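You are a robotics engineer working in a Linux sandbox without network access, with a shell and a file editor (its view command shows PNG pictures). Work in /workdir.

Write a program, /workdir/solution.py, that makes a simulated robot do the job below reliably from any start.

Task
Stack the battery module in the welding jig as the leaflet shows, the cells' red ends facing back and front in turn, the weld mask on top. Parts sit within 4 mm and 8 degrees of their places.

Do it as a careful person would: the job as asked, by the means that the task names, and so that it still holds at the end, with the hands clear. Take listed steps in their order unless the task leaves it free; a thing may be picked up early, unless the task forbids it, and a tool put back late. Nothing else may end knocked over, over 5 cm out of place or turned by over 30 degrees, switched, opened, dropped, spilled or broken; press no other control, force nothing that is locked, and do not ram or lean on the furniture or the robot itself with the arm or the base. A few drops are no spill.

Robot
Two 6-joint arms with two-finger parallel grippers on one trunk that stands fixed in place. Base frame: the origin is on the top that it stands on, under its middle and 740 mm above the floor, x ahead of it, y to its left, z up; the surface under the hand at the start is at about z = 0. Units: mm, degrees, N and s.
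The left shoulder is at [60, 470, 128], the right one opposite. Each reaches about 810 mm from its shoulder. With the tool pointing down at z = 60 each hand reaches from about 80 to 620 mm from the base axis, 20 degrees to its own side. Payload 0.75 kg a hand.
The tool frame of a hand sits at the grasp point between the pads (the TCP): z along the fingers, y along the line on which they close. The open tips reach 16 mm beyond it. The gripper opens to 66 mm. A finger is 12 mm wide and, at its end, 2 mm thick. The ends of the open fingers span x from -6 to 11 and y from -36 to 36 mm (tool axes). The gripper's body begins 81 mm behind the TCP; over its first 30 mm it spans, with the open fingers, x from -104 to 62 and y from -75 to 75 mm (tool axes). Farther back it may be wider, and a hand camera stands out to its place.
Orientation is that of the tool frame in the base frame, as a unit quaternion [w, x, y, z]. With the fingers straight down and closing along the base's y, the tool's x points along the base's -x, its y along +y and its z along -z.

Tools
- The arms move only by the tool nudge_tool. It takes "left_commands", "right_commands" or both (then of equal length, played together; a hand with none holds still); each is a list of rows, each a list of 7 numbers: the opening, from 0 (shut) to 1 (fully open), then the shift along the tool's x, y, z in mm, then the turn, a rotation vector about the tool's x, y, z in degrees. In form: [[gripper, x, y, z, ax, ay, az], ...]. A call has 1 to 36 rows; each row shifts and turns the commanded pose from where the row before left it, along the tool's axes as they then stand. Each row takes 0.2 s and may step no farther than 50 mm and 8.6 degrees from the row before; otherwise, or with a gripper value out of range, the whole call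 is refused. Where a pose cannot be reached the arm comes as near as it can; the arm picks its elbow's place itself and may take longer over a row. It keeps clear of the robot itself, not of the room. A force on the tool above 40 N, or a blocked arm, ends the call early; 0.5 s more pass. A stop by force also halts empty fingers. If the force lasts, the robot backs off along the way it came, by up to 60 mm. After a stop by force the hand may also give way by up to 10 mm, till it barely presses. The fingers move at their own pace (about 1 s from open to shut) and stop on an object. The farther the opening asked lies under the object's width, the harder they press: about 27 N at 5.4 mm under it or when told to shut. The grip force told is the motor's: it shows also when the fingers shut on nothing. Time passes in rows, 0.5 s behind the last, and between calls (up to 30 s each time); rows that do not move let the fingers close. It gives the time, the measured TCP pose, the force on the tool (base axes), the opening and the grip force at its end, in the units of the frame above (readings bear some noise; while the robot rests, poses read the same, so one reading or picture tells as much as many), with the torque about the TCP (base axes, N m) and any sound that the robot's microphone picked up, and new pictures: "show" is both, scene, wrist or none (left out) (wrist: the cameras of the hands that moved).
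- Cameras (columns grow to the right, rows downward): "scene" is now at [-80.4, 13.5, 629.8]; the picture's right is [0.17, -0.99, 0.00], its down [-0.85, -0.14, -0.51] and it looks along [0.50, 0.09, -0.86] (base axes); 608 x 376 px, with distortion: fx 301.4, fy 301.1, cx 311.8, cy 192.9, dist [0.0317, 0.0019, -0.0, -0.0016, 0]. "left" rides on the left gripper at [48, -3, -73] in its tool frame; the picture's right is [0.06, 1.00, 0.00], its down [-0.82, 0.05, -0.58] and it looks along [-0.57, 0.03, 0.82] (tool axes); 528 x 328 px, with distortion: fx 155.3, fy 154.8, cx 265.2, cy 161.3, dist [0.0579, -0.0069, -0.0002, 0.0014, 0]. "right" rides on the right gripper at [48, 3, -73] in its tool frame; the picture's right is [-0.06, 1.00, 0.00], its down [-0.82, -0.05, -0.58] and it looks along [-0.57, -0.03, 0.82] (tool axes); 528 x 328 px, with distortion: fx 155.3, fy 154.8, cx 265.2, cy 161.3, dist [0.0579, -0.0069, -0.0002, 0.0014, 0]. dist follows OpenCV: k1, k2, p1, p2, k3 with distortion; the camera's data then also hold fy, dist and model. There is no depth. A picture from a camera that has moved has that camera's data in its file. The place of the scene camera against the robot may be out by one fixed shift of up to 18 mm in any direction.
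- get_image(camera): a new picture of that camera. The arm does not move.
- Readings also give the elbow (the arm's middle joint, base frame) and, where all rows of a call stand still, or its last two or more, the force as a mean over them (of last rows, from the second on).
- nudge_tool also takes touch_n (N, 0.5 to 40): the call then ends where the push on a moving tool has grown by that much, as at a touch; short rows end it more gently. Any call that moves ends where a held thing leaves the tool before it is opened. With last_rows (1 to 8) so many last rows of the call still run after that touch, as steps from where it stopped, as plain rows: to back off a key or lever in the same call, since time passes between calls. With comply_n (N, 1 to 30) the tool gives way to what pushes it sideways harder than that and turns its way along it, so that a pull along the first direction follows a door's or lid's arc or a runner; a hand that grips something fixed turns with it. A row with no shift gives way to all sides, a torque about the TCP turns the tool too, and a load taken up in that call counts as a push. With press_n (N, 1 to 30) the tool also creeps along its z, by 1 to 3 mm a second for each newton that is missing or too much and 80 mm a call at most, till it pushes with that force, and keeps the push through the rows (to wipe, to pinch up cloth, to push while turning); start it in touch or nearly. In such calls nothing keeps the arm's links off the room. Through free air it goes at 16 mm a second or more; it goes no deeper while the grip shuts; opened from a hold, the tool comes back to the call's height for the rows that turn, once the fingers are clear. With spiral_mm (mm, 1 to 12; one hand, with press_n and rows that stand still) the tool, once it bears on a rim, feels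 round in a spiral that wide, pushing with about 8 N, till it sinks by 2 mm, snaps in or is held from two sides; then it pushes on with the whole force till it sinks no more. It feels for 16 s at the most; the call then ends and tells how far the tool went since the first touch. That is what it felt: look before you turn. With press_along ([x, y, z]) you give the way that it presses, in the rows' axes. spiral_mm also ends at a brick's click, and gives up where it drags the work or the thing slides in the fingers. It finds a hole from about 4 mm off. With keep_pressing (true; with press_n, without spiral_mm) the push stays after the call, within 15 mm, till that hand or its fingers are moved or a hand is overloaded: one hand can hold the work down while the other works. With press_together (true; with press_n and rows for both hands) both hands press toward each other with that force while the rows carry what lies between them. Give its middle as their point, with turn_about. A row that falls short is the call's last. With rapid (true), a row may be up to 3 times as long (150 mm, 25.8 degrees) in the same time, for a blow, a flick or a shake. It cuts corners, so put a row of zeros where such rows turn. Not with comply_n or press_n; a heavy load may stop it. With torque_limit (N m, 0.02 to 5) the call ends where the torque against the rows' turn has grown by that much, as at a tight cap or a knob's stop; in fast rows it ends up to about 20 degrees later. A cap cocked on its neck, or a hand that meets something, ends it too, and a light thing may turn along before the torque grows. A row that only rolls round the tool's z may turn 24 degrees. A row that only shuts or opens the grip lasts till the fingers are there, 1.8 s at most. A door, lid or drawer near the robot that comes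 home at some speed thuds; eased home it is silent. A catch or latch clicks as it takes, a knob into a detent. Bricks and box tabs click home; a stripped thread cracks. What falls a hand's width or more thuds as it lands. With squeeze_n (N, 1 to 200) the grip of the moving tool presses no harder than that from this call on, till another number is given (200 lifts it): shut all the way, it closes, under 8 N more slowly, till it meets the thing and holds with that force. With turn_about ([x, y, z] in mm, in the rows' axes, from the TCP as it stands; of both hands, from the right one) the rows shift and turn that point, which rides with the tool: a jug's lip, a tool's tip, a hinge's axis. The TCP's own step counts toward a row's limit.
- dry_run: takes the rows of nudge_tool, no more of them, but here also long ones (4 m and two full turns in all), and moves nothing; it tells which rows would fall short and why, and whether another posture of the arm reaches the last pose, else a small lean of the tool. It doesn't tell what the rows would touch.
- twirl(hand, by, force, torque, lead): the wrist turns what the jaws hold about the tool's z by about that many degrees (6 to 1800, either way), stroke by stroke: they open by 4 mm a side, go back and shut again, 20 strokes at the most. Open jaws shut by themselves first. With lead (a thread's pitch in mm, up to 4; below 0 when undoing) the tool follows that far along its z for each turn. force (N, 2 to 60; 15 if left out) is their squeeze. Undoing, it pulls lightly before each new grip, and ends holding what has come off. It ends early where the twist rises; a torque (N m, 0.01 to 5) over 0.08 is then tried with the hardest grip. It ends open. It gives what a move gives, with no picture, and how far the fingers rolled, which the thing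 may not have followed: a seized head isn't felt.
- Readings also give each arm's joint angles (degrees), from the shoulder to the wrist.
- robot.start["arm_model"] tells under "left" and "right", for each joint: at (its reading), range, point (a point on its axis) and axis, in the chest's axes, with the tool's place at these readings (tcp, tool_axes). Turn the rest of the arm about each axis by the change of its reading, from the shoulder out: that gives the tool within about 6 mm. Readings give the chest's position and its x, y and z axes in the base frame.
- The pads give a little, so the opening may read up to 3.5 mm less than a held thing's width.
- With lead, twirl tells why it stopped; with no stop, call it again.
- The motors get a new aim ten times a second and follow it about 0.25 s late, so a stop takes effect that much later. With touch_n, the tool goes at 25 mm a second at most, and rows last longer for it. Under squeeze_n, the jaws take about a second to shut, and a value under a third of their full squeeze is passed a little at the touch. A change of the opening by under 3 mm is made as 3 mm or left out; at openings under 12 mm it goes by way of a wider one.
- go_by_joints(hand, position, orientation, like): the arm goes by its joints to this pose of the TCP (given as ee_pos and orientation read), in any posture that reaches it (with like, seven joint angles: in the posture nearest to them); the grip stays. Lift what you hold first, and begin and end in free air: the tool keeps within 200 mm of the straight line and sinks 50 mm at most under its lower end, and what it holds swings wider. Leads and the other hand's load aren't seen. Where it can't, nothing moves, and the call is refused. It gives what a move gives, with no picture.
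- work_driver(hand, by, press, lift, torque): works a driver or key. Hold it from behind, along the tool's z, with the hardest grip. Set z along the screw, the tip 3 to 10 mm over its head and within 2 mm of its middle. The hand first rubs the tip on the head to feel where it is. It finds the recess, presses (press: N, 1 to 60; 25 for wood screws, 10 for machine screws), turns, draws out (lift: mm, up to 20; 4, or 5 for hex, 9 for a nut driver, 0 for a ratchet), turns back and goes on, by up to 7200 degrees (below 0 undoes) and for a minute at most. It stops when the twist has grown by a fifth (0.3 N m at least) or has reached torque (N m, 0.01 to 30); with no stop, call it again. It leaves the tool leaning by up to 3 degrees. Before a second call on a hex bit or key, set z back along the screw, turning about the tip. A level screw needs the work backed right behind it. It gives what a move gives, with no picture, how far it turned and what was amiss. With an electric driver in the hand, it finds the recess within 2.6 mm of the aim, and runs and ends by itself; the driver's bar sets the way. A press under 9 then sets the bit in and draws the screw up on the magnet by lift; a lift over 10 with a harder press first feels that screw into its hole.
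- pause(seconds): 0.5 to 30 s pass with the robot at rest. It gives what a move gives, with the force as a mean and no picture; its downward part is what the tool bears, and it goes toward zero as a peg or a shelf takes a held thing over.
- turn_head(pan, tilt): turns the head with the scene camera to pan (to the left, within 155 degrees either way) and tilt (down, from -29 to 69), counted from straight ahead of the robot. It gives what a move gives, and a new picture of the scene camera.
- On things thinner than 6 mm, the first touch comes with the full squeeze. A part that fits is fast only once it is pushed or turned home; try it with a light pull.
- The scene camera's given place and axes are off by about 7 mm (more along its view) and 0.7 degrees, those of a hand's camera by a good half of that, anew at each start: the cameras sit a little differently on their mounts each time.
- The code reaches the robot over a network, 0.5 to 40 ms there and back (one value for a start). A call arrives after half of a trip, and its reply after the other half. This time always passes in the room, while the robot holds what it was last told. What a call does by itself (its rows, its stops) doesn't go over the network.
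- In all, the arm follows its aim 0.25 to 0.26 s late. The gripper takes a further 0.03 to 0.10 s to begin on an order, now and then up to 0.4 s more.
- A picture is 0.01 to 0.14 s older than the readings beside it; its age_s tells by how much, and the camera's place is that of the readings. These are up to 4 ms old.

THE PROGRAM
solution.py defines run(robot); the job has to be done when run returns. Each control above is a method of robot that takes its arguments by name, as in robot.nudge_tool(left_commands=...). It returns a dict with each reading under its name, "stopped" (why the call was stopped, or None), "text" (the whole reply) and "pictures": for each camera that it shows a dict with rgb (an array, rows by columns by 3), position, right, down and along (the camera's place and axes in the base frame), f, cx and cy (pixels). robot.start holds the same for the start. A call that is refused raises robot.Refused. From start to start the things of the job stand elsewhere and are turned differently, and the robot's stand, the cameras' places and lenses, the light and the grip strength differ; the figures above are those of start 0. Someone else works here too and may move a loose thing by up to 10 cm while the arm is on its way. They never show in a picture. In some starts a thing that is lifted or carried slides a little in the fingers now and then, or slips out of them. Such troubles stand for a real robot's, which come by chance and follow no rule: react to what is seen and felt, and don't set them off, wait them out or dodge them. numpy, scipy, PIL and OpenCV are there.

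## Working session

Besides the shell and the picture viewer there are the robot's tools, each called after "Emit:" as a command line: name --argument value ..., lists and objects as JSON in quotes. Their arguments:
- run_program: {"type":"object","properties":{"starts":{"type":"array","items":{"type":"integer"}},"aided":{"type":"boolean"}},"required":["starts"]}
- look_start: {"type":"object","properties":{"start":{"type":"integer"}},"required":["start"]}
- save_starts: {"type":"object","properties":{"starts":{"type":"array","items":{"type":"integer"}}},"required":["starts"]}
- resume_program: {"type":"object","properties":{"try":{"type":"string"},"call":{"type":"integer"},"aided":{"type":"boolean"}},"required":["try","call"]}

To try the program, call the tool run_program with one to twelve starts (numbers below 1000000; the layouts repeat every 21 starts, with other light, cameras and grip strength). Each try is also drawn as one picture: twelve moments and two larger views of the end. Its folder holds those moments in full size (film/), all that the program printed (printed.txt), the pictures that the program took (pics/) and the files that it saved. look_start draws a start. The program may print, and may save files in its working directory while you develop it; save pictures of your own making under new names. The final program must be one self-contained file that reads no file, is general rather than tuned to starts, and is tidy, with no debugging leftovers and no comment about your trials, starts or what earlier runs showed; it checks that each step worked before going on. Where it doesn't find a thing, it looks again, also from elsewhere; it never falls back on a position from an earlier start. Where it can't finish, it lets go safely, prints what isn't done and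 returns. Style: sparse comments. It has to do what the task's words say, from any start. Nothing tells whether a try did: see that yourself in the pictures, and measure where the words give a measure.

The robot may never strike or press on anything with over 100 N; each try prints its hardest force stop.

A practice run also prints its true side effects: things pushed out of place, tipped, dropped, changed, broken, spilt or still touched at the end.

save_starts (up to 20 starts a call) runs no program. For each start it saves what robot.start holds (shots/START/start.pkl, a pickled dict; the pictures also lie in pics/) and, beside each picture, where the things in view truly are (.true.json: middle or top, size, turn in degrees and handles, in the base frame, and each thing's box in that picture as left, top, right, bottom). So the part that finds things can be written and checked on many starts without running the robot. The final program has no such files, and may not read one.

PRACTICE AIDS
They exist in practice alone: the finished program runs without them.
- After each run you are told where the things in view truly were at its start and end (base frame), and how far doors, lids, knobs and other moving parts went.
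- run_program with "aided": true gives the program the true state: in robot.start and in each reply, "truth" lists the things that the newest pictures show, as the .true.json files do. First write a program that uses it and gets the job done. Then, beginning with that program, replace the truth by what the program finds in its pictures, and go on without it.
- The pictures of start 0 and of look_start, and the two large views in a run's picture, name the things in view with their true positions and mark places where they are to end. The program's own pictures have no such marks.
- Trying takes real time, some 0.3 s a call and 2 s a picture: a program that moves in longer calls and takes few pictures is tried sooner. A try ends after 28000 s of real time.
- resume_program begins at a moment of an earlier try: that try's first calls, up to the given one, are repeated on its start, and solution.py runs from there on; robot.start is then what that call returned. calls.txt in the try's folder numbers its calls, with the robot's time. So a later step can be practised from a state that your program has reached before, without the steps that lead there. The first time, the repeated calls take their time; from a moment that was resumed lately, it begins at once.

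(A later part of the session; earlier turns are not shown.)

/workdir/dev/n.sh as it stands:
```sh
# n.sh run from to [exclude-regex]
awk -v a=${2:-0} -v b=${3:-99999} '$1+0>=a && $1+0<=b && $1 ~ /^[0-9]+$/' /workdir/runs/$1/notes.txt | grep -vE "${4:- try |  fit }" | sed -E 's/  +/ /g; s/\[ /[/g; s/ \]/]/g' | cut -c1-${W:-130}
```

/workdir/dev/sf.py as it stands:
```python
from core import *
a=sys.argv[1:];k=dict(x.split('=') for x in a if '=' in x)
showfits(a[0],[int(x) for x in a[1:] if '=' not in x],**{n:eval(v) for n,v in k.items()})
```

```bash
cd /workdir; cat src/g_world.py; W=200 bash dev/n.sh 028_start67 0 60 | tail -30; cat runs/028_start67/printed.txt | tail -5
```

```text
# ---------------------------------------------------------------- what is where

NOISE = spread([.15, .15, .25, .1, .1, .08])
SURE = np.zeros((6, 6))
ROUGH = [8, 8, .5, .2, .2, 4]
LINKS = ('link', 'black link', 'red link')


def swung(angle, pads=PADS):
    return pads @ pose(R=rot([0, angle, 0])) @ inv(pads)


def shifted(view, near, pads):
    """The fit of a held thing that has moved down, along the pads or round them, if that explains the picture much better."""
    moves = [(down, 0, 0) for down in range(-6, 19, 4)] + [(0, along, 0) for along in (-6, -3, 3, 6)]
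    moves += [(down, 0, swing) for down in (-5, 0) for swing in (-15, -10, -5, 5, 10, 15)]
    if near.score < near.shape.need:
        moves += itertools.product(range(-8, 29, 4), range(-12, 13, 3), range(-18, 19, 6))
    ahead = pads[:3, 0] * [1, 1, 0]
    guesses = [near.guess @ swung(swing, pads) @ pose(along * ahead - [0, 0, down]) for down, along, swing in moves]
    fit = hunt(view, near.shape, guesses, near.prior + spread([.7, .2, 1.3, .3, 1.5, .3], pads), near.others, Fit.evidence)
    gain = .15 if near.shape in [SHAPES[kind] for kind in LINKS] else .04
    if fit and fit.score > max(near.score + gain, .4) and fit.evidence() > near.evidence() + .07 * near.seen:
        return fit


class Thing:
    """Its pose is kept in the frame of the arm that holds it, else of the base it rests in, else of the robot."""

    def __init__(self, kind, base=None):
        self.kind, self.shape = kind, SHAPES[kind]
        self.holder, self.base, self.place, self.haunts, self.tried = None, base, None, [], []
        self.lost = self.done = self.handled = False


class World:
    def __init__(self, robot):
        self.belief = Belief()
        self.arms = [Arm(robot, hand, self.belief) for hand in ('left', 'right')]
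        self.head = Head(robot, self.belief)
        self.things, self.area = [], None
        self.stand = self.add('stand', np.eye(4), np.zeros(6))

    def add(self, kind, T=None, sigmas=ROUGH, base=None):
        thing = Thing(kind, base)
        self.things.append(thing)
        self.locate(thing, np.eye(4) if T is None else T, sigmas, base)
        thing.lost = T is None
        return thing

    def locate(self, thing, T, sigmas, base=None):
        thing.base, thing.lost = base, False
        self.belief.set(thing, T, spread(sigmas))

    def known(self):
        return [t for t in self.things if not t.lost and not (t.base and t.base.lost)]

    def where(self, thing):
        T = self.belief[thing]
        return thing.holder.tool() @ T if thing.holder else self.belief[thing.base] @ T if thing.base else T

    def in_the_way(self, view, thing, T):
        """The other things that may hide a thing at pose T in the camera's frame, in that frame."""
        def extent(shape, pose_):
            X = apply(pose_, shape.corners.reshape(-1, 3))
            return (X[:, :2] / np.maximum(X[:, 2:], 1)).min(0), (X[:, :2] / np.maximum(X[:, 2:], 1)).max(0)
        low, high = extent(thing.shape, T)
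        found = []
        for other in self.things:
            if other is not thing and other.kind != 'table' and other.holder in (None, view.source) and (other in self.known() or other.base is thing):
                To = T @ self.belief[other] if other.base is thing else inv(view.T) @ self.where(other)
                a, b = extent(other.shape, To)
                if (a < high + .1).all() and (b > low - .1).all():
                    found.append((other.shape, To))
        return found

    def match(self, view, thing, doubt=SURE, shape=None):
        """The fit of a thing where it is expected, with some added doubt."""
        belief, source = self.belief, view.source
        C, terms = (belief[source.mount], [(source.mount, np.eye(6))]) if thing.holder else source.camera(view)
        T = inv(C) @ (belief[thing] if thing.holder else self.where(thing))
        terms = [(key, -adjoint(inv(T)) @ block) for key, block in terms] + [(thing, np.eye(6))]
        H = belief.matrix(terms + ([(thing.base, adjoint(inv(belief[thing])))] if thing.base else []))
        others = () if shape else self.in_the_way(view, thing, T)
        return H, Fit(view, shape or thing.shape, T, H @ belief.cov @ H.T + doubt + NOISE, others)

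    def see(self, view, thing, need=None, doubt=SURE, shape=None):
        """Whether the thing is where it is expected; if so, all estimates learn from it."""
        H, fit = self.match(view, thing, doubt, shape)
        note_fit(view, thing, fit)  #dev
        if fit.score < (need or thing.shape.need) or fit.seen < 8:
            return False
        self.belief.loosen(thing, doubt)
        self.belief.update(H, fit.prior, untwist(inv(fit.guess) @ fit.T), fit.cov)
        view.T = view.source.camera(view)[0]
        return True

    def see_either(self, view, thing, doubt, wide):
        """The same, but with the wide doubt where that explains the picture much better."""
        near, far = (self.match(view, thing, d)[1] for d in (doubt, wide))
        return self.see(view, thing, doubt=wide if far.evidence() > near.evidence() + .07 * near.seen else doubt)

    def turn_round(self, view, thing):
        """Turns the estimate round, and says so, if a part that has a front fits the picture better that way."""
        fit = self.match(view, thing)[1]
        other = Fit(view, thing.shape, fit.T @ pose(yaw=180), fit.prior, fit.others, wide=False)
        if thing.shape.period == 360 and other.score > fit.score + .02:
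            note('  turned round', thing.kind, fit.score, other.score)  #dev
            self.locate(thing, self.belief[thing] @ pose(yaw=180), [1, 1, .5, .5, .5, 1], thing.base)
            return True

    def see_held(self, view, thing):
        """Sees how a thing sits in the fingers, allowing that it has slid or swung round the pads."""
        pads = inv(self.belief[thing]) @ PADS
        steady = spread([.3, .05, .3, .05, .4, .1], pads)
        near = self.match(view, thing, steady)[1]
        far = shifted(view, near, pads)
        if far:
            note('  shifted', thing.kind, near.score, far.score, untwist(inv(pads) @ inv(near.guess) @ far.T @ pads))  #dev
            T = view.mount @ far.T
            self.belief.set(thing, T, spread([1, .4, 1, .6, 1.2, .6], inv(T) @ PADS))
        return self.see(view, thing, thing.shape.need - .07, steady)

    def see_fingers(self, view):
        fingers = Thing('stand')
        fingers.holder = view.source
        self.belief.set(fingers, np.eye(4), np.zeros((6, 6)))
        hidden, view.hidden = view.hidden, np.zeros_like(view.hidden)
        found = self.see(view, fingers, .4, shape=finger_shape(view.width))
        view.hidden = hidden
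        return found

    def uncovered(self, view, over=0):
        """Where the picture shows none of the known things that are taller than `over`."""
        cover = np.zeros((view.h, view.w), np.uint8)
        for thing in (t for t in self.known() if t.kind != 'table' and t.shape.top > over):
            for box in apply(inv(view.T) @ self.where(thing), thing.shape.corners):
                X = np.concatenate([np.linspace(box[a], box[a | bit], 8) for a in range(8) for bit in (1, 2, 4) if not a & bit])
                X = X[X[:, 2] > 10]
                if len(X) > 2:
                    cv2.fillConvexPoly(cover, cv2.convexHull(np.round(view.project(X)).astype(np.int32)), 1)
        return 1 - np.maximum(cv2.dilate(cover, np.ones((5, 5))), view.hidden).astype(np.float32)

    def marks(self, thing):
        """The coloured marks of a thing; of a holder, with the parts that are still in it."""
        inside = [self.belief[t][:2, 3] for t in self.things if t.base is thing]
        return [m for m in thing.shape.marks if not thing.shape.holds or m[2] <= thing.shape.top
                or any(abs(m[1] - y) < 16 and abs(m[0] - x) < 45 for x, y in inside)]

    def tumble(self, views, thing, area=None):
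        """The likeliest pose of a lost cell or plate, which may lie in any way, and its score."""
        x0, x1, y0, y1 = area or self.area
        masks = []
        for view in views:
            x, y, _ = view.on_level(np.argwhere(np.ones((view.h, view.w)))[:, ::-1], 30).T.reshape(3, view.h, view.w)
            masks.append(self.uncovered(view, 35) * (x > x0 - 20) * (x < x1 + 20) * (y > y0 - 20) * (y < y1 + 20))
        return tumble(views, masks, thing.shape)

    def leads(self, view, thing, area=None, count=1):
        """Where on the table the picture suggests a lost thing, with scores."""
        if thing.shape.skin:
            return [self.tumble([view], thing, area)]
        yaws = range(0, thing.shape.period, 15 if thing.kind in LINKS else 4)
        return sweep(view, self.marks(thing), area or self.area, yaws, self.uncovered(view), count)

    def confirm(self, view, thing, T):
        """Takes a lost thing as found if a hand's picture shows its edges and colours near pose T."""
        turns = (-24, -12, 0, 12, 24) if thing.kind in LINKS else (0,)
        found = []
        for k, rest in enumerate(thing.shape.rests if thing.handled else thing.shape.rests[:1]):
            guesses = [inv(view.T) @ T @ pose(yaw=turn + back) @ rest for turn in turns for back in (0, 180)[:1 + (k > 0)]]
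            doubt = spread([4, 4, 1.5, .5, .5, 4], inv(rest))
            fit = hunt(view, thing.shape, guesses, doubt, self.in_the_way(view, thing, inv(view.T) @ T @ rest))
            if fit and fit.seen > 50:
                note('  confirm', thing.kind, k, fit.score, fit.seen, likeness(view, self.marks(thing), flat(view.T @ fit.T @ inv(rest), 0)), untwist(view.T @ fit.T @ inv(rest)))  #dev
                found.append((fit.score, flat(view.T @ fit.T @ inv(rest), 0), rest))
        score, T, rest = max(found, key=lambda f: f[0], default=(0, T, None))
        if score < .42 or likeness(view, self.marks(thing), T) < (.35 if upright(rest) else .15):
            return False
        self.locate(thing, T @ rest, np.abs(np.reshape([2, 2, .5, .3, .3, 2], (2, 3)) @ rest[:3, :3]).ravel())
        thing.lost = not self.see(view, thing, .36)
        return not thing.lost


class Room:
    """The boxes that a hand and its load must keep clear of."""

    def __init__(self, world, without=(), extra=()):
        shapes = [*((t.shape, world.where(t)) for t in world.known() if not t.holder and t not in without), *extra]
        frames = np.array([T @ pose(box.mean(0)) for shape, T in shapes for box in shape.boxes])
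        self.half = np.concatenate([shape.boxes[:, 1] - shape.boxes[:, 0] for shape, _ in shapes]) / 2
        self.centre, self.axes, self.size = frames[:, :3, 3], frames[:, :3, :3], norm(self.half, 1)

    def clearance(self, T, balls, floor=True):
        X = apply(T, balls[:, :3])
        low, high = X.min(0) - 45, X.max(0) + 45
        near = norm(self.centre - np.clip(self.centre, low, high), 1) < self.size
        gap = (X[:, 2] - balls[:, 3]).min() if floor else 40.0
        if near.any():
            axes = self.axes[near].transpose(2, 0, 1)
            local = (axes @ X.T - (axes * self.centre[near]).sum(2, keepdims=True)).astype(np.float32)
            d = np.abs(local) - self.half[near].T[:, :, None].astype(np.float32)
            gap = min(gap, (np.sqrt((np.maximum(d, 0) ** 2).sum(0)) + np.minimum(d.max(0), 0) - balls[:, 3]).min())
        return min(gap, 40.0)


def shape_balls(shape, T=np.eye(4)):
    """Points all over a shape at pose T."""
    X = [np.stack(np.meshgrid(*(np.linspace(a, b, int((b - a) / 12) + 2) for a, b in box.T)), -1).reshape(-1, 3) for box in shape.boxes]
    X = apply(T, np.concatenate(X))
    return np.c_[X, np.zeros(len(X))]


def route(arm, goal, clearance, barred):
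    """A short way in joint space from the arm's place to the goal that keeps well clear of everything."""
    error = arm.error(goal)

    def gap(q):
        return clearance(arm.chain.fk(q + error))

    nodes, least = [arm.q, goal], min(7, gap(arm.q) - 1.5, gap(goal) - 1.5)
    for q in (arm.q, goal):
        T = arm.tool(q)
        inward = np.r_[arm.shoulder[:2] - T[:2, 3], 0]
        shifts = [(0, 0, z) for z in (40, 90, 150)] + [(x, 0, z) for x in (-90, 90) for z in (10, 70)]
        shifts += [inward / norm(inward) * r + [0, 0, z] for r, z in ((40, 40), (70, 0), (70, 90), (140, 60), (140, 140), (-70, 90))]
        nodes += [n for n in (arm.joints_for(pose(s) @ T, q) for s in shifts) if n is not None]
        nodes.append(np.array([q[0], -5, 74, 0, 111, q[5]]))
    random = np.random.default_rng(0)

    def freedom(q):
        return gap(q) + .1 * arm.chain.fk(q)[2, 3]

    def climb(q):
        """Small random steps out of a narrow place."""
        for step in random.normal(size=(250, 6)) * [3, 3, 4, 2, 4, 4]:
            if arm.chain.allows(q + step) and min(gap(q + step), gap(q + step / 2)) > least and freedom(q + step) > freedom(q):
                q = q + step
                yield q

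    for _ in range(3):
        way = shortest(nodes, [arm.chain.fk(q)[:3, 3] for q in nodes], gap, least, barred)
        if way:
            return way
        nodes += [*list(climb(arm.q))[:40:2], *list(climb(goal))[:40:2]]
    raise Trouble('there is no clear way')


def shortest(nodes, places, gap, least, barred):
    """The cheapest way from the first node to the second, with a toll on narrow gaps."""
    def length(i, j):
        return max(norm(places[i] - places[j]), 2.5 * np.abs(nodes[i] - nodes[j]).max())

    def toll(i, j):
        n, total = int(length(i, j) / 12) + 1, 0.0
        for k in sorted(range(1, n + 1), key=lambda k: (k * .618) % 1):
            room = gap(nodes[i] + (nodes[j] - nodes[i]) * k / n)
            if room < least:
                return np.inf
            total += max(0, 30 - room) ** 2 / 6
        return np.inf if barred(np.linspace(nodes[i], nodes[j], min(n, 30) + 1)[1:]).any() else total

    queue, came = [(0.0, 0.0, 0, 0, True)], {}
    while queue:
        guess, cost, i, j, checked = heapq.heappop(queue)
        if j in came or guess == np.inf:
            continue
        if not checked:
            extra = toll(i, j)
            heapq.heappush(queue, (guess + extra, cost + extra, i, j, True))
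            continue
        came[j] = i
        if j == 1:
            way = [1]
            while came[way[-1]]:
                way.append(came[way[-1]])
            return [nodes[k] for k in reversed(way)]
        for k in set(range(len(nodes))) - set(came):
            c = cost + length(j, k) + 15
            heapq.heappush(queue, (c + length(k, 1), c, j, k, False))
3 jig 0.54 240.41 [250.4 -19.2 6.6 -0.2 0.1 -0.]
4 leaflet 0.81 150.00 [493.8 -91.3 -0.1 0.1 0.1 -7.6]
5 table 0.75 123.65 [745.6 -17.1 -4.1 -0. 0.3 0.]
5 sweep tray 0.64 [378. 248.8 0. 0. 0. -12.]
5 sweep rack 0.72 [363. -288.2 0. 0. 0. 12.]
5 sweep carrier 0.99 [231. -333.2 0. 0. 0. 0.]
5 sweep mask 1.00 [126. 266.8 0. 0. 0. 24.]
15 offsets left 5 [-2.4 -0.7 0.1 3.3 3.6 -3.5] [246.4 -26.7 -0.1 -0. 0. 0.4]
26 offsets right 5 [0.2 0.2 -0.6 0.1 1. 1.6] [244.9 -28.1 -0.1 0. -0. 0.4]
28 leads link 1.00 [123. -231.2] link 1.00 [135. -51.2] link 1.00 [108. -333.2] link 1.00 [285. -510.2] link 0.93 [537. -417.2] link 0.86 [294. 416.8] link 0.58 [180. 566.8] black link 0.64 [300. 413.
30 confirm link 0 0.68 103.73 0.81 [124.2 -229.6 -0.8 0.3 0.1 37.1]
32 confirm link 0 0.72 115.70 0.67 [133.2 -51.5 -0.8 0. 0. -0.4]
38 confirm link 0 0.63 93.08 0.75 [108.8 -333.5 -0. -0.1 0.3 169.9]
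Stopped because the right arm stopped: right hand out of reach, approached as far as the arm can. Not placed: all parts.
calls 52 wall 93 cpu 10
```

```bash
cd /workdir; tail -25 runs/028_start67/calls.txt | cut -c1-250; ls runs/028_start67; ls dev; cat dev/core.py | head -80
```

```text
28 70.6 s turn_head
29 75.5 s nudge_tool
30 76.2 s nudge_tool
31 79.7 s nudge_tool
32 80.4 s nudge_tool
33 81.2 s dry_run
34 81.2 s dry_run
35 81.3 s dry_run
36 81.3 s dry_run
37 85.5 s nudge_tool
38 86.2 s nudge_tool
39 86.7 s dry_run
40 86.7 s dry_run
41 86.7 s dry_run
42 86.8 s dry_run
43 86.8 s dry_run
44 86.8 s dry_run
45 86.9 s dry_run
46 86.9 s dry_run
47 87.0 s dry_run
48 88.1 s nudge_tool
49 89.3 s nudge_tool
50 90.4 s nudge_tool
51 90.5 s dry_run
52 95.6 s nudge_tool
calls.txt
film
film.png
log.pkl
notes.txt
pics
printed.txt
solution.py
an7.pkl
an7.py
an7b.py
an7c.py
an7d.py
ba0.py
ba1.py
core.py
d.py
ed.py
ex_lib.py
ex_lib2.py
fake.py
g_cell.py
g_fing.py
g_jig.py
g_leaf.py
g_parts.py
g_plate.py
hook.py
jig.pkl
kin.py
mkviews.py
n.sh
off.py
pall.sh
sf.py
sum.sh
t_arr.py
t_base.py
t_base2.py
t_dbg.py
t_dry.py
t_dry2.py
t_dry3.py
t_dry4.py
t_flip.py
t_held.py
t_held2.py
t_held3.py
t_hit.py
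t_leaf.py
t_links.py
t_one.py
t_oor.py
t_plan.py
t_prof.py
t_sag.py
t_sag2.py
t_sag3.py
t_slide.py
t_stop.py
t_sw.py
t_sw2.py
t_sw3.py
t_sweep.py
t_table.py
t_why.py
tools.py
util.py
views.pkl
x_drop.py
x_dry.py
x_fric.py
x_hard.py
x_par.py
x_prof.py
x_set.py
x_spiral.py
x_sq.py
x_sq2.py
import sys,pickle,json,time,glob
sys.path.insert(0,'/workdir/dev')
for f in sorted(glob.glob('/workdir/src/*.py')): exec(compile(open(f).read(),f,'exec'))
exec(open("/workdir/dev/hook.py").read())
from util import load,pics,montage,zoom,start,plot
np.set_printoptions(precision=2,suppress=True,linewidth=200)
exec(open('/workdir/dev/tools.py').read())
```

```bash
cd /workdir; W=170 bash dev/n.sh 028_start56 78 345 'try' | cut -c1-170
```

```text
78 confirm black link 0 0.12 70.66 0.42 [304.8 -159.3 -0.1 0. 0. 88.8]
78 confirm black link 0 0.02 78.24 0.36 [322.4 -79.2 0.1 -0. -0. 98.5]
78 checkpoint 20
78 carry plate right [386.7 -409.2 6. 0. -0. 172.4] lean 0.00 3 0.00 False
80 fit 28 rack 0.57 114 [-1.5 -7.3 1. -0.3 -0.2 -0.2] chi 4.56
80 fit 29 plate 0.65 77 [1.1 0.5 -0.2 0.8 0.2 -0.2] chi 1.29
82 fit 30 rack 0.63 105 [0.2 -0. 0.2 0. -0.2 0.] chi 0.88
82 fit 31 plate 0.68 84 [-0. 0.4 0.2 0.2 0. -0.1] chi 0.61
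86 grip miss [-0.4 0.3 0. -0.2 0.1 0.1]
87 width 1.80
89 fit 32 plate held 0.67 133 [-1.5 -0.2 1.4 -0. 0.5 0.] chi 1.83
89 depth 33.00 34.27
89 put plate True [0. 64.6 12. 0. 0. 0.]
91 fit 33 plate held 0.56 133 [0.9 -0.1 -0.2 -0.1 -0.6 -0.] chi 1.52
91 fit 34 jig 0.64 469 [1.7 -1.8 0.2 -0.2 -0.3 -0.] chi 2.57
93 fit 35 plate held 0.61 134 [-0.1 -0.2 0.4 -0.1 0. -0.1] chi 1.05
93 fit 36 jig 0.63 462 [-0.2 0.1 0. -0. 0. -0.1] chi 0.81
95 peck True [-0.2 -0.3 0.2 0.1 0.1 -0.4]
97 fit 37 plate held 0.59 147 [0.4 -0.2 -0.3 -0.2 -0.2 -0.1] chi 1.51
97 fit 38 jig 0.63 453 [0.3 0.3 -0.2 0. -0.1 0.] chi 1.27
98 sink 32.49 [-0.3 -0.6 -1. -0. 0. -0.4]
99 sink 15.49 [-0.5 -0.9 -1.8 -0.2 0.2 -0.5]
100 sink 4 [-0.4 -0.7 -3.1 -0.1 0.4 -0.7]
102 shifted plate 0.37 0.61 [0.5 -0.3 5.9 0.1 -1.3 0.5]
102 fit 39 plate held 0.65 85 [-0.3 -0.3 0.1 -0.1 0.1 -0.2] chi 0.46
102 fit 40 jig 0.63 333 [0.5 0.1 0.4 0. -0.1 0.] chi 1.44
102 seat 0.49 0.83 [0.3 -2.2 -0.5 -0.7 -0.6 -0.]
106 fit 41 jig 0.62 449 [-0.3 -0.3 -0.1 -0. 0. 0.] chi 0.94
106 fit 42 plate 0.52 100 [-0.3 1.5 -1.3 0.7 -1.8 -0.4] chi 1.01
106 placed plate [-0.3 1.5 -1.3 0.7 -1.8 -0.4]
106 checkpoint 19
106 carry plate right [394.3 -368.5 6.3 0.2 0.2 172.4] lean 0.00 3 0.00 False
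108 fit 43 rack 0.60 123 [0.6 -1. 0.2 -0.1 -0.2 -0.1] chi 1.47
108 fit 44 plate 0.66 79 [0.9 0.5 -0. 0.7 0.3 -0.2] chi 1.10
110 fit 45 rack 0.63 112 [-0.2 0.1 0.2 0. -0.1 -0.] chi 0.86
110 fit 46 plate 0.69 84 [0.1 -0.4 -0.1 -0.3 -0. 0.1] chi 0.76
113 grip miss [0.1 -0.7 -0.4 -0.1 0.2 -0.6]
114 width 1.80
116 fit 47 plate held 0.67 132 [-1.2 -0.1 1.3 -0. 0.5 -0.] chi 1.57
116 depth 33.00 34.47
116 put plate True [0. 32.3 12. 0. 0. 0.]
118 shifted plate 0.50 0.64 [-0.4 0. 7.7 0. -0.9 -0.1]
118 fit 48 plate held 0.65 123 [-0. 0.1 0.1 0. -0. 0.] chi 0.09
118 fit 49 jig 0.60 588 [-1.5 -0.6 0.3 -0.1 -0. 0.] chi 2.34
120 fit 50 plate held 0.63 124 [0.1 -0.1 0.1 -0.1 -0.1 0.] chi 0.54
120 fit 51 jig 0.60 522 [0. 0. -0. -0. -0.1 0.] chi 0.62
132 peck False [2. 0.4 1.7 0.3 -0.5 -0.2]
135 fit 52 plate held 0.62 129 [-1.2 -0.2 0.4 -0.1 1. 0.] chi 2.63
135 fit 53 jig 0.60 511 [-0. -0.1 0.1 -0. -0. -0.] chi 0.57
139 peck True [0.2 0.3 0. 0.1 0.3 0.3]
141 fit 54 plate held 0.60 143 [-0.1 -0.2 0.2 -0.2 0.2 0.] chi 1.30
141 fit 55 jig 0.58 508 [-0.2 0.1 -0. 0. -0. -0.] chi 0.67
142 sink 35.59 [-1.2 0.1 -2.1 0. 0.2 0.3]
143 sink 19.65 [-1.1 0.6 0.2 0.1 0.2 0.3]
144 sink 4 [-1.2 0.3 0.8 0.2 0.1 0.4]
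146 fit 56 plate held 0.58 125 [-0.3 -0.3 -0.4 -0.1 0.5 0.2] chi 2.13
146 fit 57 jig 0.54 330 [-0.1 0.1 0.3 -0. 0.1 0.] chi 1.13
146 seat -0.06 -0.00 [-1.4 -0.2 0.1 0.1 -0.1 0.3]
150 fit 58 jig 0.57 494 [-0.1 0.1 0.2 0. -0.1 0.] chi 1.02
150 fit 59 plate 0.61 109 [0.1 -0.8 0.2 -0.3 0.1 -0.] chi 1.10
150 placed plate [0.1 -0.7 0.2 -0.3 0.1 -0.]
150 checkpoint 18
150 carry plate right [399. -332.6 6.3 0.3 0.2 172.3] lean 0.00 3 0.00 False
152 fit 60 rack 0.62 135 [0.4 -0.3 0.4 -0. -0.2 -0.1] chi 1.10
152 fit 61 plate 0.65 78 [0.8 0.2 -0.4 0.6 0.5 -0.2] chi 1.21
154 fit 62 rack 0.59 122 [0.1 0.1 0. 0. -0.1 -0.] chi 0.66
154 fit 63 plate 0.69 85 [-0.1 0. -0.2 0.1 0.1 0.] chi 0.47
157 grip miss [0.6 0. 0.3 0.1 -0.1 -0.]
158 width 1.80
160 fit 64 plate held 0.69 135 [-0.7 -0. 1.3 0. 0.4 -0.] chi 1.52
160 depth 33.00 34.68
160 put plate True [0. 0. 12. 0. 0. 0.]
163 fit 65 plate held 0.69 135 [0.2 -0. -0.4 0. 0.2 0.] chi 1.33
163 fit 66 jig 0.58 488 [-1. -0.1 0.2 0. -0. 0.] chi 1.74
165 fit 67 plate held 0.65 137 [-0.1 -0.1 0.2 -0. 0.1 0.] chi 0.65
165 fit 68 jig 0.53 482 [0. 0.1 0.1 0. -0. 0.] chi 0.61
177 peck True [-0.4 -0.1 -0.5 -0.2 -0.4 0.2]
179 fit 69 plate held 0.65 136 [0.4 -0.1 -0.2 -0. -0.1 0.] chi 0.94
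179 fit 70 jig 0.52 445 [0. 0.1 0.5 0.1 0. -0.] chi 1.47
180 sink 34.13 [-1.3 -0.3 -1.8 -0. 0.1 -0.2]
181 sink 17.89 [-1.4 -0.8 -2.1 -0.1 0.2 -0.3]
182 sink 4 [-1.4 -0.5 -2. -0.1 0.3 -0.3]
184 fit 71 plate held 0.69 126 [0.1 -0.1 0.1 -0.2 -0.3 -0.1] chi 1.67
184 fit 72 jig 0.51 270 [0.1 -0.1 -0.2 -0. 0.1 0.] chi 0.87
184 seat 0.18 0.50 [-1.6 -0.5 -0.2 0. 0.6 -0.3]
188 fit 73 jig 0.51 457 [-0.3 0.2 0.4 0.1 -0. 0.] chi 1.19
188 fit 74 plate 0.66 110 [-0.1 -1. 5.2 -0.7 -2.5 -0.1] chi 1.58
188 placed plate [-0.1 -1. 5.2 -0.7 -2.5 -0.1]
188 carry plate right [247.5 -30.5 16.9 -0.7 -2.6 -0.4] lean 0.00 3 0.00 False
190 fit 75 jig 0.60 480 [1.4 -0.2 0.2 0. -0.2 -0.] chi 1.74
190 fit 76 plate 0.52 109 [8.7 0.4 -2.1 0.2 -2. -0.] chi 4.04
192 fit 77 jig 0.57 358 [0.1 0.3 0.5 0. 0.1 -0.] chi 1.46
192 fit 78 plate 0.56 135 [0.6 0.4 -0.2 0.2 0.1 -0.] chi 2.16
196 grip miss [-0.8 -0.3 0.8 -0. 0.1 -0.4]
197 width 1.80
199 fit 79 plate held 0.53 142 [-2.6 0.6 -0.1 0.3 1.8 -0.3] chi 1.63
199 depth 33.00 33.95
199 put plate True [0. 0. 12. 0. 0. 0.]
201 fit 80 plate held 0.50 157 [-6.6 -0.1 -1.7 -0.1 2.9 0.1] chi 4.80
201 fit 81 jig 0.61 440 [0.4 -0.2 -0.1 -0.1 -0.1 0.] chi 0.95
203 fit 82 plate held 0.53 156 [-0.4 0. -0.2 -0. 0.2 -0.] chi 0.86
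203 fit 83 jig 0.60 389 [0.1 -0.1 -0. -0.1 -0. 0.] chi 0.64
204 peck True [0.1 -0.4 0.7 -0.2 -0. -0.2]
206 fit 84 plate held 0.62 142 [0.3 0.1 -1. 0.1 -0.4 -0.] chi 1.60
206 fit 85 jig 0.59 411 [0.1 0.2 0.3 0.1 0. 0.] chi 1.07
207 sink 30.20 [0.8 -0.2 1. -0. 0.1 -0.]
208 sink 11.20 [0.5 -0. 0.9 -0. 0.1 0.2]
210 fit 86 plate held 0.56 105 [-0.1 0.1 -0.1 -0.1 0.1 0.] chi 0.93
210 fit 87 jig 0.65 252 [0.3 0.1 -0.1 0. 0.1 0.] chi 0.98
210 seat -0.32 -0.25 [0.6 -1. 0.3 -0.1 0.1 0.2]
214 fit 88 jig 0.60 412 [0.2 -0.1 0.4 0. -0.1 0.1] chi 1.04
214 fit 89 plate 0.60 110 [0.3 1. 6.9 0.7 3.7 0.] chi 2.10
214 placed plate [0.3 0.9 6.9 0.7 3.7 0.]
214 carry plate left [248.1 -28.4 18.6 0.8 3.6 -0.2] lean 0.00 3 0.00 False
217 fit 90 jig 0.62 422 [1.8 -0.1 1. 0.1 -0. 0.1] chi 2.86
217 fit 91 plate 0.59 97 [-2.6 -0.5 -1. -0.4 -0. 0.1] chi 2.44
219 fit 92 jig 0.60 408 [0. 0.1 0.9 0.1 0.1 0.] chi 2.36
219 fit 93 plate 0.55 102 [0.1 0.1 -0.3 0. -0.1 -0.1] chi 0.73
228 grip miss [-0.1 -0.8 0.7 -0.1 0.1 -0.2]
229 width 1.80
231 fit 94 plate held 0.58 72 [2.9 -0.5 -2. -0.7 -0.4 -0.4] chi 3.55
231 depth 33.00 33.78
231 put plate True [0. 0. 12. 0. 0. 0.]
234 shifted plate 0.43 0.63 [-0.6 0.2 13.2 0.8 0. -0.2]
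234 fit 95 plate held 0.63 109 [-0. 0. 0.1 0. 0. 0.1] chi 0.20
234 fit 96 jig 0.65 477 [0.6 0.1 -0.3 0.1 0. 0.] chi 1.67
236 fit 97 plate held 0.56 102 [0.3 0. 0.2 0. -0.1 -0.] chi 0.46
236 fit 98 jig 0.66 484 [0.2 -0.2 -0.1 0. 0.1 0.] chi 1.12
238 peck True [0.2 -0.1 -0.1 0.1 0. -0.1]
240 shifted plate 0.62 0.67 [-0.8 -0. -6.8 -0. -6.6 0.]
240 fit 99 plate held 0.67 120 [0.1 0. 0. 0. -0.1 -0.] chi 0.06
240 fit 100 jig 0.64 456 [0.1 -0.2 0.4 0. 0.1 0.] chi 1.35
242 fit 101 plate held 0.67 103 [-0.1 0.1 0.3 0. 0. -0.1] chi 0.72
242 fit 102 jig 0.66 366 [0.3 0.1 -0. 0. 0. -0.] chi 0.88
254 peck False [0.6 0. 0.9 -0.2 0.2 -0.]
256 fit 103 plate held 0.66 121 [-0. -0.1 0.5 -0. 0.3 0.1] chi 1.60
256 fit 104 jig 0.66 363 [0.1 0. 0.3 0. 0.1 -0.] chi 1.03
257 sink 36.94 [0.5 3. -17.5 1.5 0.5 0.5]
259 fit 105 plate held 0.63 120 [-0. 0. 0.3 0. 0.2 -0.] chi 0.86
259 fit 106 jig 0.67 374 [0.1 -0. 0.1 0. -0. 0.] chi 0.42
263 peck True [0.5 -0.5 -0.1 -0.1 -0.1 -0.1]
265 fit 107 plate held 0.55 105 [0.5 0.1 0.6 0.2 0.1 0.] chi 2.40
265 fit 108 jig 0.66 369 [0. -0. 0.2 0. 0. 0.] chi 0.83
266 sink 35.70 [2. 3.2 -17.9 1.5 0.2 0.2]
268 shifted plate 0.55 0.62 [1.5 -0. -1.3 -0.1 7. 0.]
268 fit 109 plate held 0.62 117 [0.1 -0. 0. -0. -0.1 -0.] chi 0.07
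268 fit 110 jig 0.68 365 [0.2 0. -0. 0. 0. -0.] chi 0.71
271 peck True [0.1 0.3 0.2 0.2 -0.2 0.4]
274 fit 111 plate held 0.57 127 [3.2 -0.1 0.7 -0. -1.8 0.] chi 2.46
274 fit 112 jig 0.65 461 [-0. 0.1 0.2 0.1 0. 0.] chi 0.82
286 peck False [0.9 -0.2 2.9 -0.4 -0.4 0.1]
288 fit 113 plate held 0.56 127 [-0.4 0. 0.3 0. -0. 0.] chi 1.18
288 fit 114 jig 0.61 465 [0.1 0.2 0.4 0.1 0. 0.1] chi 1.26
289 sink 36.14 [-0. 1.5 -8.6 0.9 0.2 -0.1]
290 sink 26.70 [-0.9 2.3 -15.3 1.4 0.5 0.]
290 TROUBLE the plate does not go down
293 put plate True [0. 0. 12. 0. 0. 0.]
295 fit 115 plate held 0.58 126 [-1. -0. -0.5 0. 0.3 0.] chi 1.83
295 fit 116 jig 0.65 490 [-0. -0.3 -0.2 -0. 0. 0.] chi 0.86
297 fit 117 plate held 0.57 126 [0. 0. 0. -0. -0.1 -0.] chi 0.23
297 fit 118 jig 0.63 495 [0.4 0. 0. 0.1 -0. 0.] chi 1.34
302 peck True [0. 0.4 0.8 0. -0.3 -0.1]
304 fit 119 plate held 0.59 124 [-0.3 0. -0.4 -0. 0.2 -0.] chi 0.85
304 fit 120 jig 0.61 464 [-0.1 0.1 0.5 0.1 0. -0.1] chi 1.56
305 sink 31.94 [-0.6 1.2 -7.6 0.8 -0. -0.1]
306 sink 21.53 [-2.7 1.2 -9.2 1. 0.4 -0.2]
307 sink 12.72 [-4.1 0.6 -3.6 0.8 0.7 -0.2]
308 sink 4 [-4.7 0.1 -1.9 0.6 0.6 -0.2]
310 shifted plate 0.53 0.63 [1.7 -0.1 -2.7 0.6 -0.2 0.1]
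310 fit 121 plate held 0.64 111 [-0. 0.2 -0. 0.1 0. -0.] chi 0.22
310 fit 122 jig 0.56 312 [0.3 -0.1 0.2 -0. 0.1 0.] chi 1.19
310 seat 6.59 7.06 [-7.8 0.4 -6.6 0.2 0.8 -0.3]
313 shifted plate 0.50 0.63 [-0.6 -0. 0.3 0.9 -2.1 0.1]
313 fit 123 plate held 0.63 81 [0. 0.2 0. 0.1 -0. -0.] chi 0.22
313 fit 124 jig 0.57 292 [-0.2 -0.1 0.1 -0. 0.1 0.] chi 1.02
313 seat 5.93 6.64 [-3.7 0.5 -5.9 0.2 -1.2 -0.1]
316 fit 125 plate held 0.63 81 [1.8 0.3 0.7 0.2 -1.2 0.1] chi 1.85
316 fit 126 jig 0.62 257 [0. -0.1 0.1 -0. 0.1 0.] chi 0.57
316 seat 7.26 8.38 [-7.8 0.8 -7.3 1.4 1.9 -0.3]
319 fit 127 plate held 0.65 80 [1.6 0.3 0.5 0.2 -1. -0.1] chi 1.82
319 fit 128 jig 0.62 255 [0.1 0.2 0. 0. 0. 0.] chi 0.88
319 seat 7.06 8.16 [-8.7 0.7 -7.1 0.5 1.9 -0.5]
322 shifted plate 0.55 0.66 [0.8 -0.1 -0.5 0.6 0.6 -0.2]
322 fit 129 plate held 0.67 83 [-0.1 0.2 -0. 0.1 0.1 0.1] chi 0.24
322 fit 130 jig 0.57 307 [-0. 0. 0.2 -0. 0. -0.] chi 0.64
322 seat 7.55 8.22 [-8.1 0.4 -7.6 0.3 1.2 -0.3]
325 fit 131 plate held 0.65 84 [0.2 0. 0.1 0. -0.1 -0.1] chi 0.52
325 fit 132 jig 0.57 305 [-0. 0. 0.1 0. 0. -0.1] chi 0.84
325 seat 7.45 8.16 [-8.1 0.3 -7.5 1.1 1.2 -0.5]
327 fit 133 plate held 0.44 99 [0.2 0.4 -0.4 -0.4 0.4 0.1] chi 4.20
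327 fit 134 jig 0.59 501 [0.4 -0.1 -0. 0. -0. 0.1] chi 1.08
336 peck True [0.2 -0.4 -1.2 -0.3 0.4 -0.]
339 shifted plate 0.34 0.52 [-6. -0.5 0.9 -0.4 -12.2 -0.2]
339 fit 135 plate held 0.66 124 [-0.3 -3.7 0. -2. 0.2 -0.] chi 4.11
339 fit 136 jig 0.62 479 [0. 0. -0.1 0. 0. 0.] chi 0.36
```

```bash
cd /workdir/dev; python sf.py 028_start56 71 74 76 78 86 89 s=2 cols=2; cat ../runs/028_start56/printed.txt | tail -30 | cut -c1-400
```

```text
Stopped because the plate cannot be put down. Not placed: plate, plate, plate, cell, cell, cell, cell, cell, cell, carrier, link, link, link, link, link, black link, red link, mask.
While withdrawing, the plate is not where it should be.
calls 888 wall 1725 cpu 250
```

View /workdir/pics/a.png

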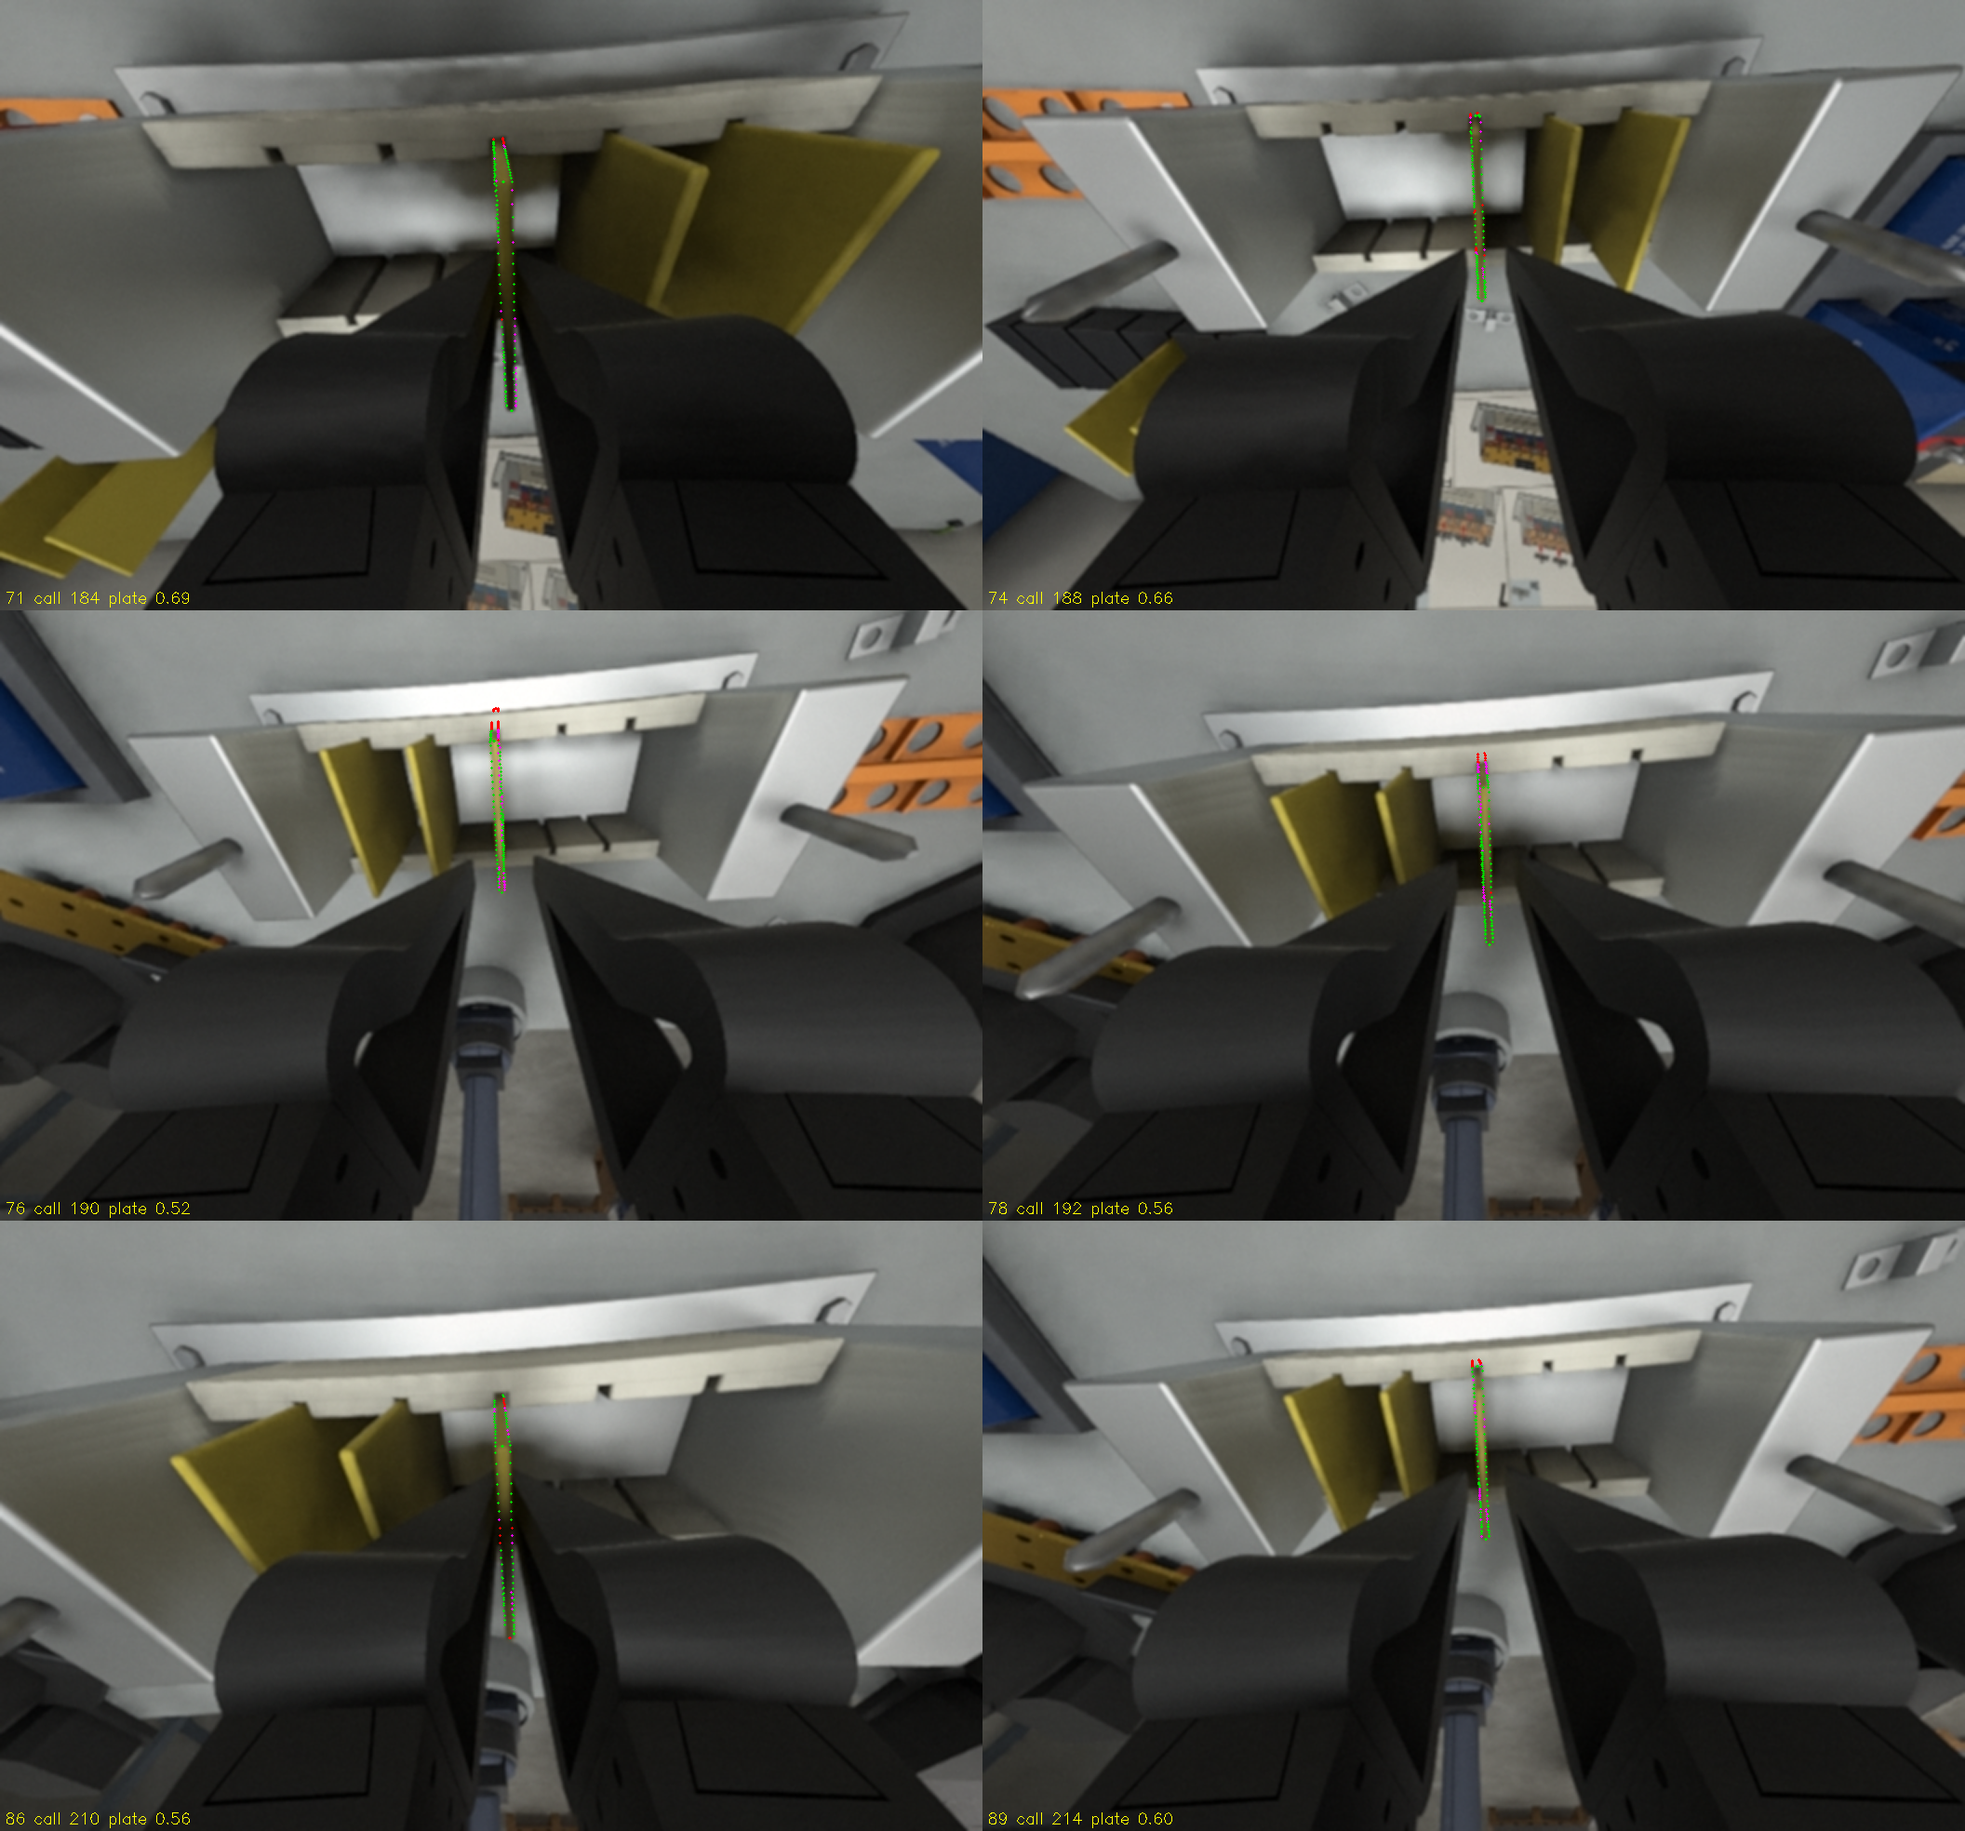

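```bash
cd /workdir/dev; cat sf.py; python sf.py 028_start56 94 95 97 99 103 105 s=2 cols=2; grep -n "def plate_shape" -A22 ../src/d_models.py; grep -n "def jig_shape" -A40 ../src/d_models.py | head -70; head -20 ../src/d_models.py
```

```text
from core import *
a=sys.argv[1:];k=dict(x.split('=') for x in a if '=' in x)
showfits(a[0],[int(x) for x in a[1:] if '=' not in x],**{n:eval(v) for n,v in k.items()})
95:def plate_shape():
96-    s = Shape(2.5)
97-    s.solid(-33, 33, -1.5, 1.5, 0, 102)
98-    for e in (-1, 1):
99-        for o in (-1, 1):
100-            s.line((e * 33, o * 1.5, 0), (e * 33, o * 1.5, 102), (e, o, 0), bevel=.5)
101-            s.line((-33, o * 1.5, 51 + 51 * e), (33, o * 1.5, 51 + 51 * e), (0, o, e), bevel=.5)
102-            s.line((e * 33, -.3, 51 + 51 * o), (e * 33, .3, 51 + 51 * o), (e, 0, o), WARM if o < 0 else ANY, weight=6)
103-    s.paint(lambda x, y, z: ('yellow', True))
104-    openings = dict(leans=(0, 10, 20, -10), thick=3, gap=20, release=13)
105-    ways = grips(0, 69, **openings) + grips(0, 80, cost=3, **openings)
106-    ways += rescue_grips(1, [(0, 0, 96)], (6, 14, 24), thick=3, gap=14, release=13)
107-    return s.done(period=180, need=.36, grips=ways)
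108-
109-
110-def cell_shape():
111-    s = Shape()
112-    s.block(-28, 28, -13.8, 13.8, 0, 108.6, foot=True, bevel=2, trim=3)
113-    s.rect(10, 26.1, -11.75, 11.75, 108.8, RED)
114-    for x in (-STUD_X, STUD_X):
115-        s.ring(x, 0, 113.2, 6.6, BRIGHT, n=18)
116-        s.solid(x - 2.2, x + 2.2, -2.2, 2.2, 108, 120)
117-    s.ring(0, 0, 109, 4.1, BRIGHT, n=10)
72:def jig_shape():
73-    s = Shape()
74-    inner, slot, groove, post = 28.9, 2.25, 33.8, 96.3
75-    s.block(-54.4, 54.4, -150, 150, 0, FLOOR, step=5, bevel=.8)
76-    for e in (-1, 1):
77-        s.block(-40, 40, e * post, e * 125.5, FLOOR, POST_TOP, step=4, bevel=.8)
78-        s.rod(0, e * PIN_Y, POST_TOP + 3, PIN_TOP - 7, 3.95, DARK)
79-        s.solid(-2.8, 2.8, e * PIN_Y - 2.8, e * PIN_Y + 2.8, POST_TOP, PIN_TOP)
80-        s.line((e * 40, -post, WALL_TOP), (e * 40, post, WALL_TOP), (e, 0, 1), step=4)
81-        s.solid(e * groove, e * 40, -post, post, FLOOR, WALL_TOP)
82-        s.line((-inner, e * post, FLOOR), (inner, e * post, FLOOR), (0, e, 0), BRIGHT, step=4)
83-        for y0, y1 in zip([*(SLOTS + slot), -post], [post, *(SLOTS - slot)]):
84-            s.solid(e * inner, e * 40, y0, y1, FLOOR, WALL_TOP)
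85-            s.line((e * inner, y0, WALL_TOP), (e * inner, y1, WALL_TOP), (-e, 0, 1))
86-        for y in SLOTS:
87-            for o in (-1, 1):
88-                a = (e * inner, y + o * slot, WALL_TOP)
89-                s.line(a, (e * groove, *a[1:]), (0, -o, 0), BRIGHT, trim=1.2)
90-                s.line(a, (*a[:2], FLOOR + 8), (0, -o, 0), BRIGHT, step=5)
91-            s.line((e * groove, y - slot, WALL_TOP), (e * groove, y + slot, WALL_TOP), (-e, 0, 0), BRIGHT)
92-    return s.done()
93-
94-
95-def plate_shape():
96-    s = Shape(2.5)
97-    s.solid(-33, 33, -1.5, 1.5, 0, 102)
98-    for e in (-1, 1):
99-        for o in (-1, 1):
100-            s.line((e * 33, o * 1.5, 0), (e * 33, o * 1.5, 102), (e, o, 0), bevel=.5)
101-            s.line((-33, o * 1.5, 51 + 51 * e), (33, o * 1.5, 51 + 51 * e), (0, o, e), bevel=.5)
102-            s.line((e * 33, -.3, 51 + 51 * o), (e * 33, .3, 51 + 51 * o), (e, 0, o), WARM if o < 0 else ANY, weight=6)
103-    s.paint(lambda x, y, z: ('yellow', True))
104-    openings = dict(leans=(0, 10, 20, -10), thick=3, gap=20, release=13)
105-    ways = grips(0, 69, **openings) + grips(0, 80, cost=3, **openings)
106-    ways += rescue_grips(1, [(0, 0, 96)], (6, 14, 24), thick=3, gap=14, release=13)
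107-    return s.done(period=180, need=.36, grips=ways)
108-
109-
110-def cell_shape():
111-    s = Shape()
112-    s.block(-28, 28, -13.8, 13.8, 0, 108.6, foot=True, bevel=2, trim=3)


# ---------------------------------------------------------------- the things of the job
# Each is modelled as it lies in the jig: x to the back, y to the left, z up from its underside.

PITCH, PIN_Y, STUD_X = 32.3, 113.05, 18.0
FLOOR, WALL_TOP, POST_TOP, PIN_TOP = 12.0, 70.6, 120.0, 160.0
TABLE_HALF = 605.0
BAYS = PITCH * np.arange(2.5, -3, -1)
SLOTS = PITCH * np.arange(2, -3, -1)
TRAY_SPOTS = [(x, y) for x in (-52, 52) for y in (-62, 0, 62)]
RACK_SPOTS = [(0, y) for y in (-72, -36, 0, 36, 72)]
DOWN = np.diag([-1.0, 1, -1])
TIPS = np.array([5, 0, 16.0])
PADS = pose(TIPS - [0, 0, 4])


class Grip:
    """A way to hold a shape: the tool's pose T in its frame, and the fingers' openings.
```

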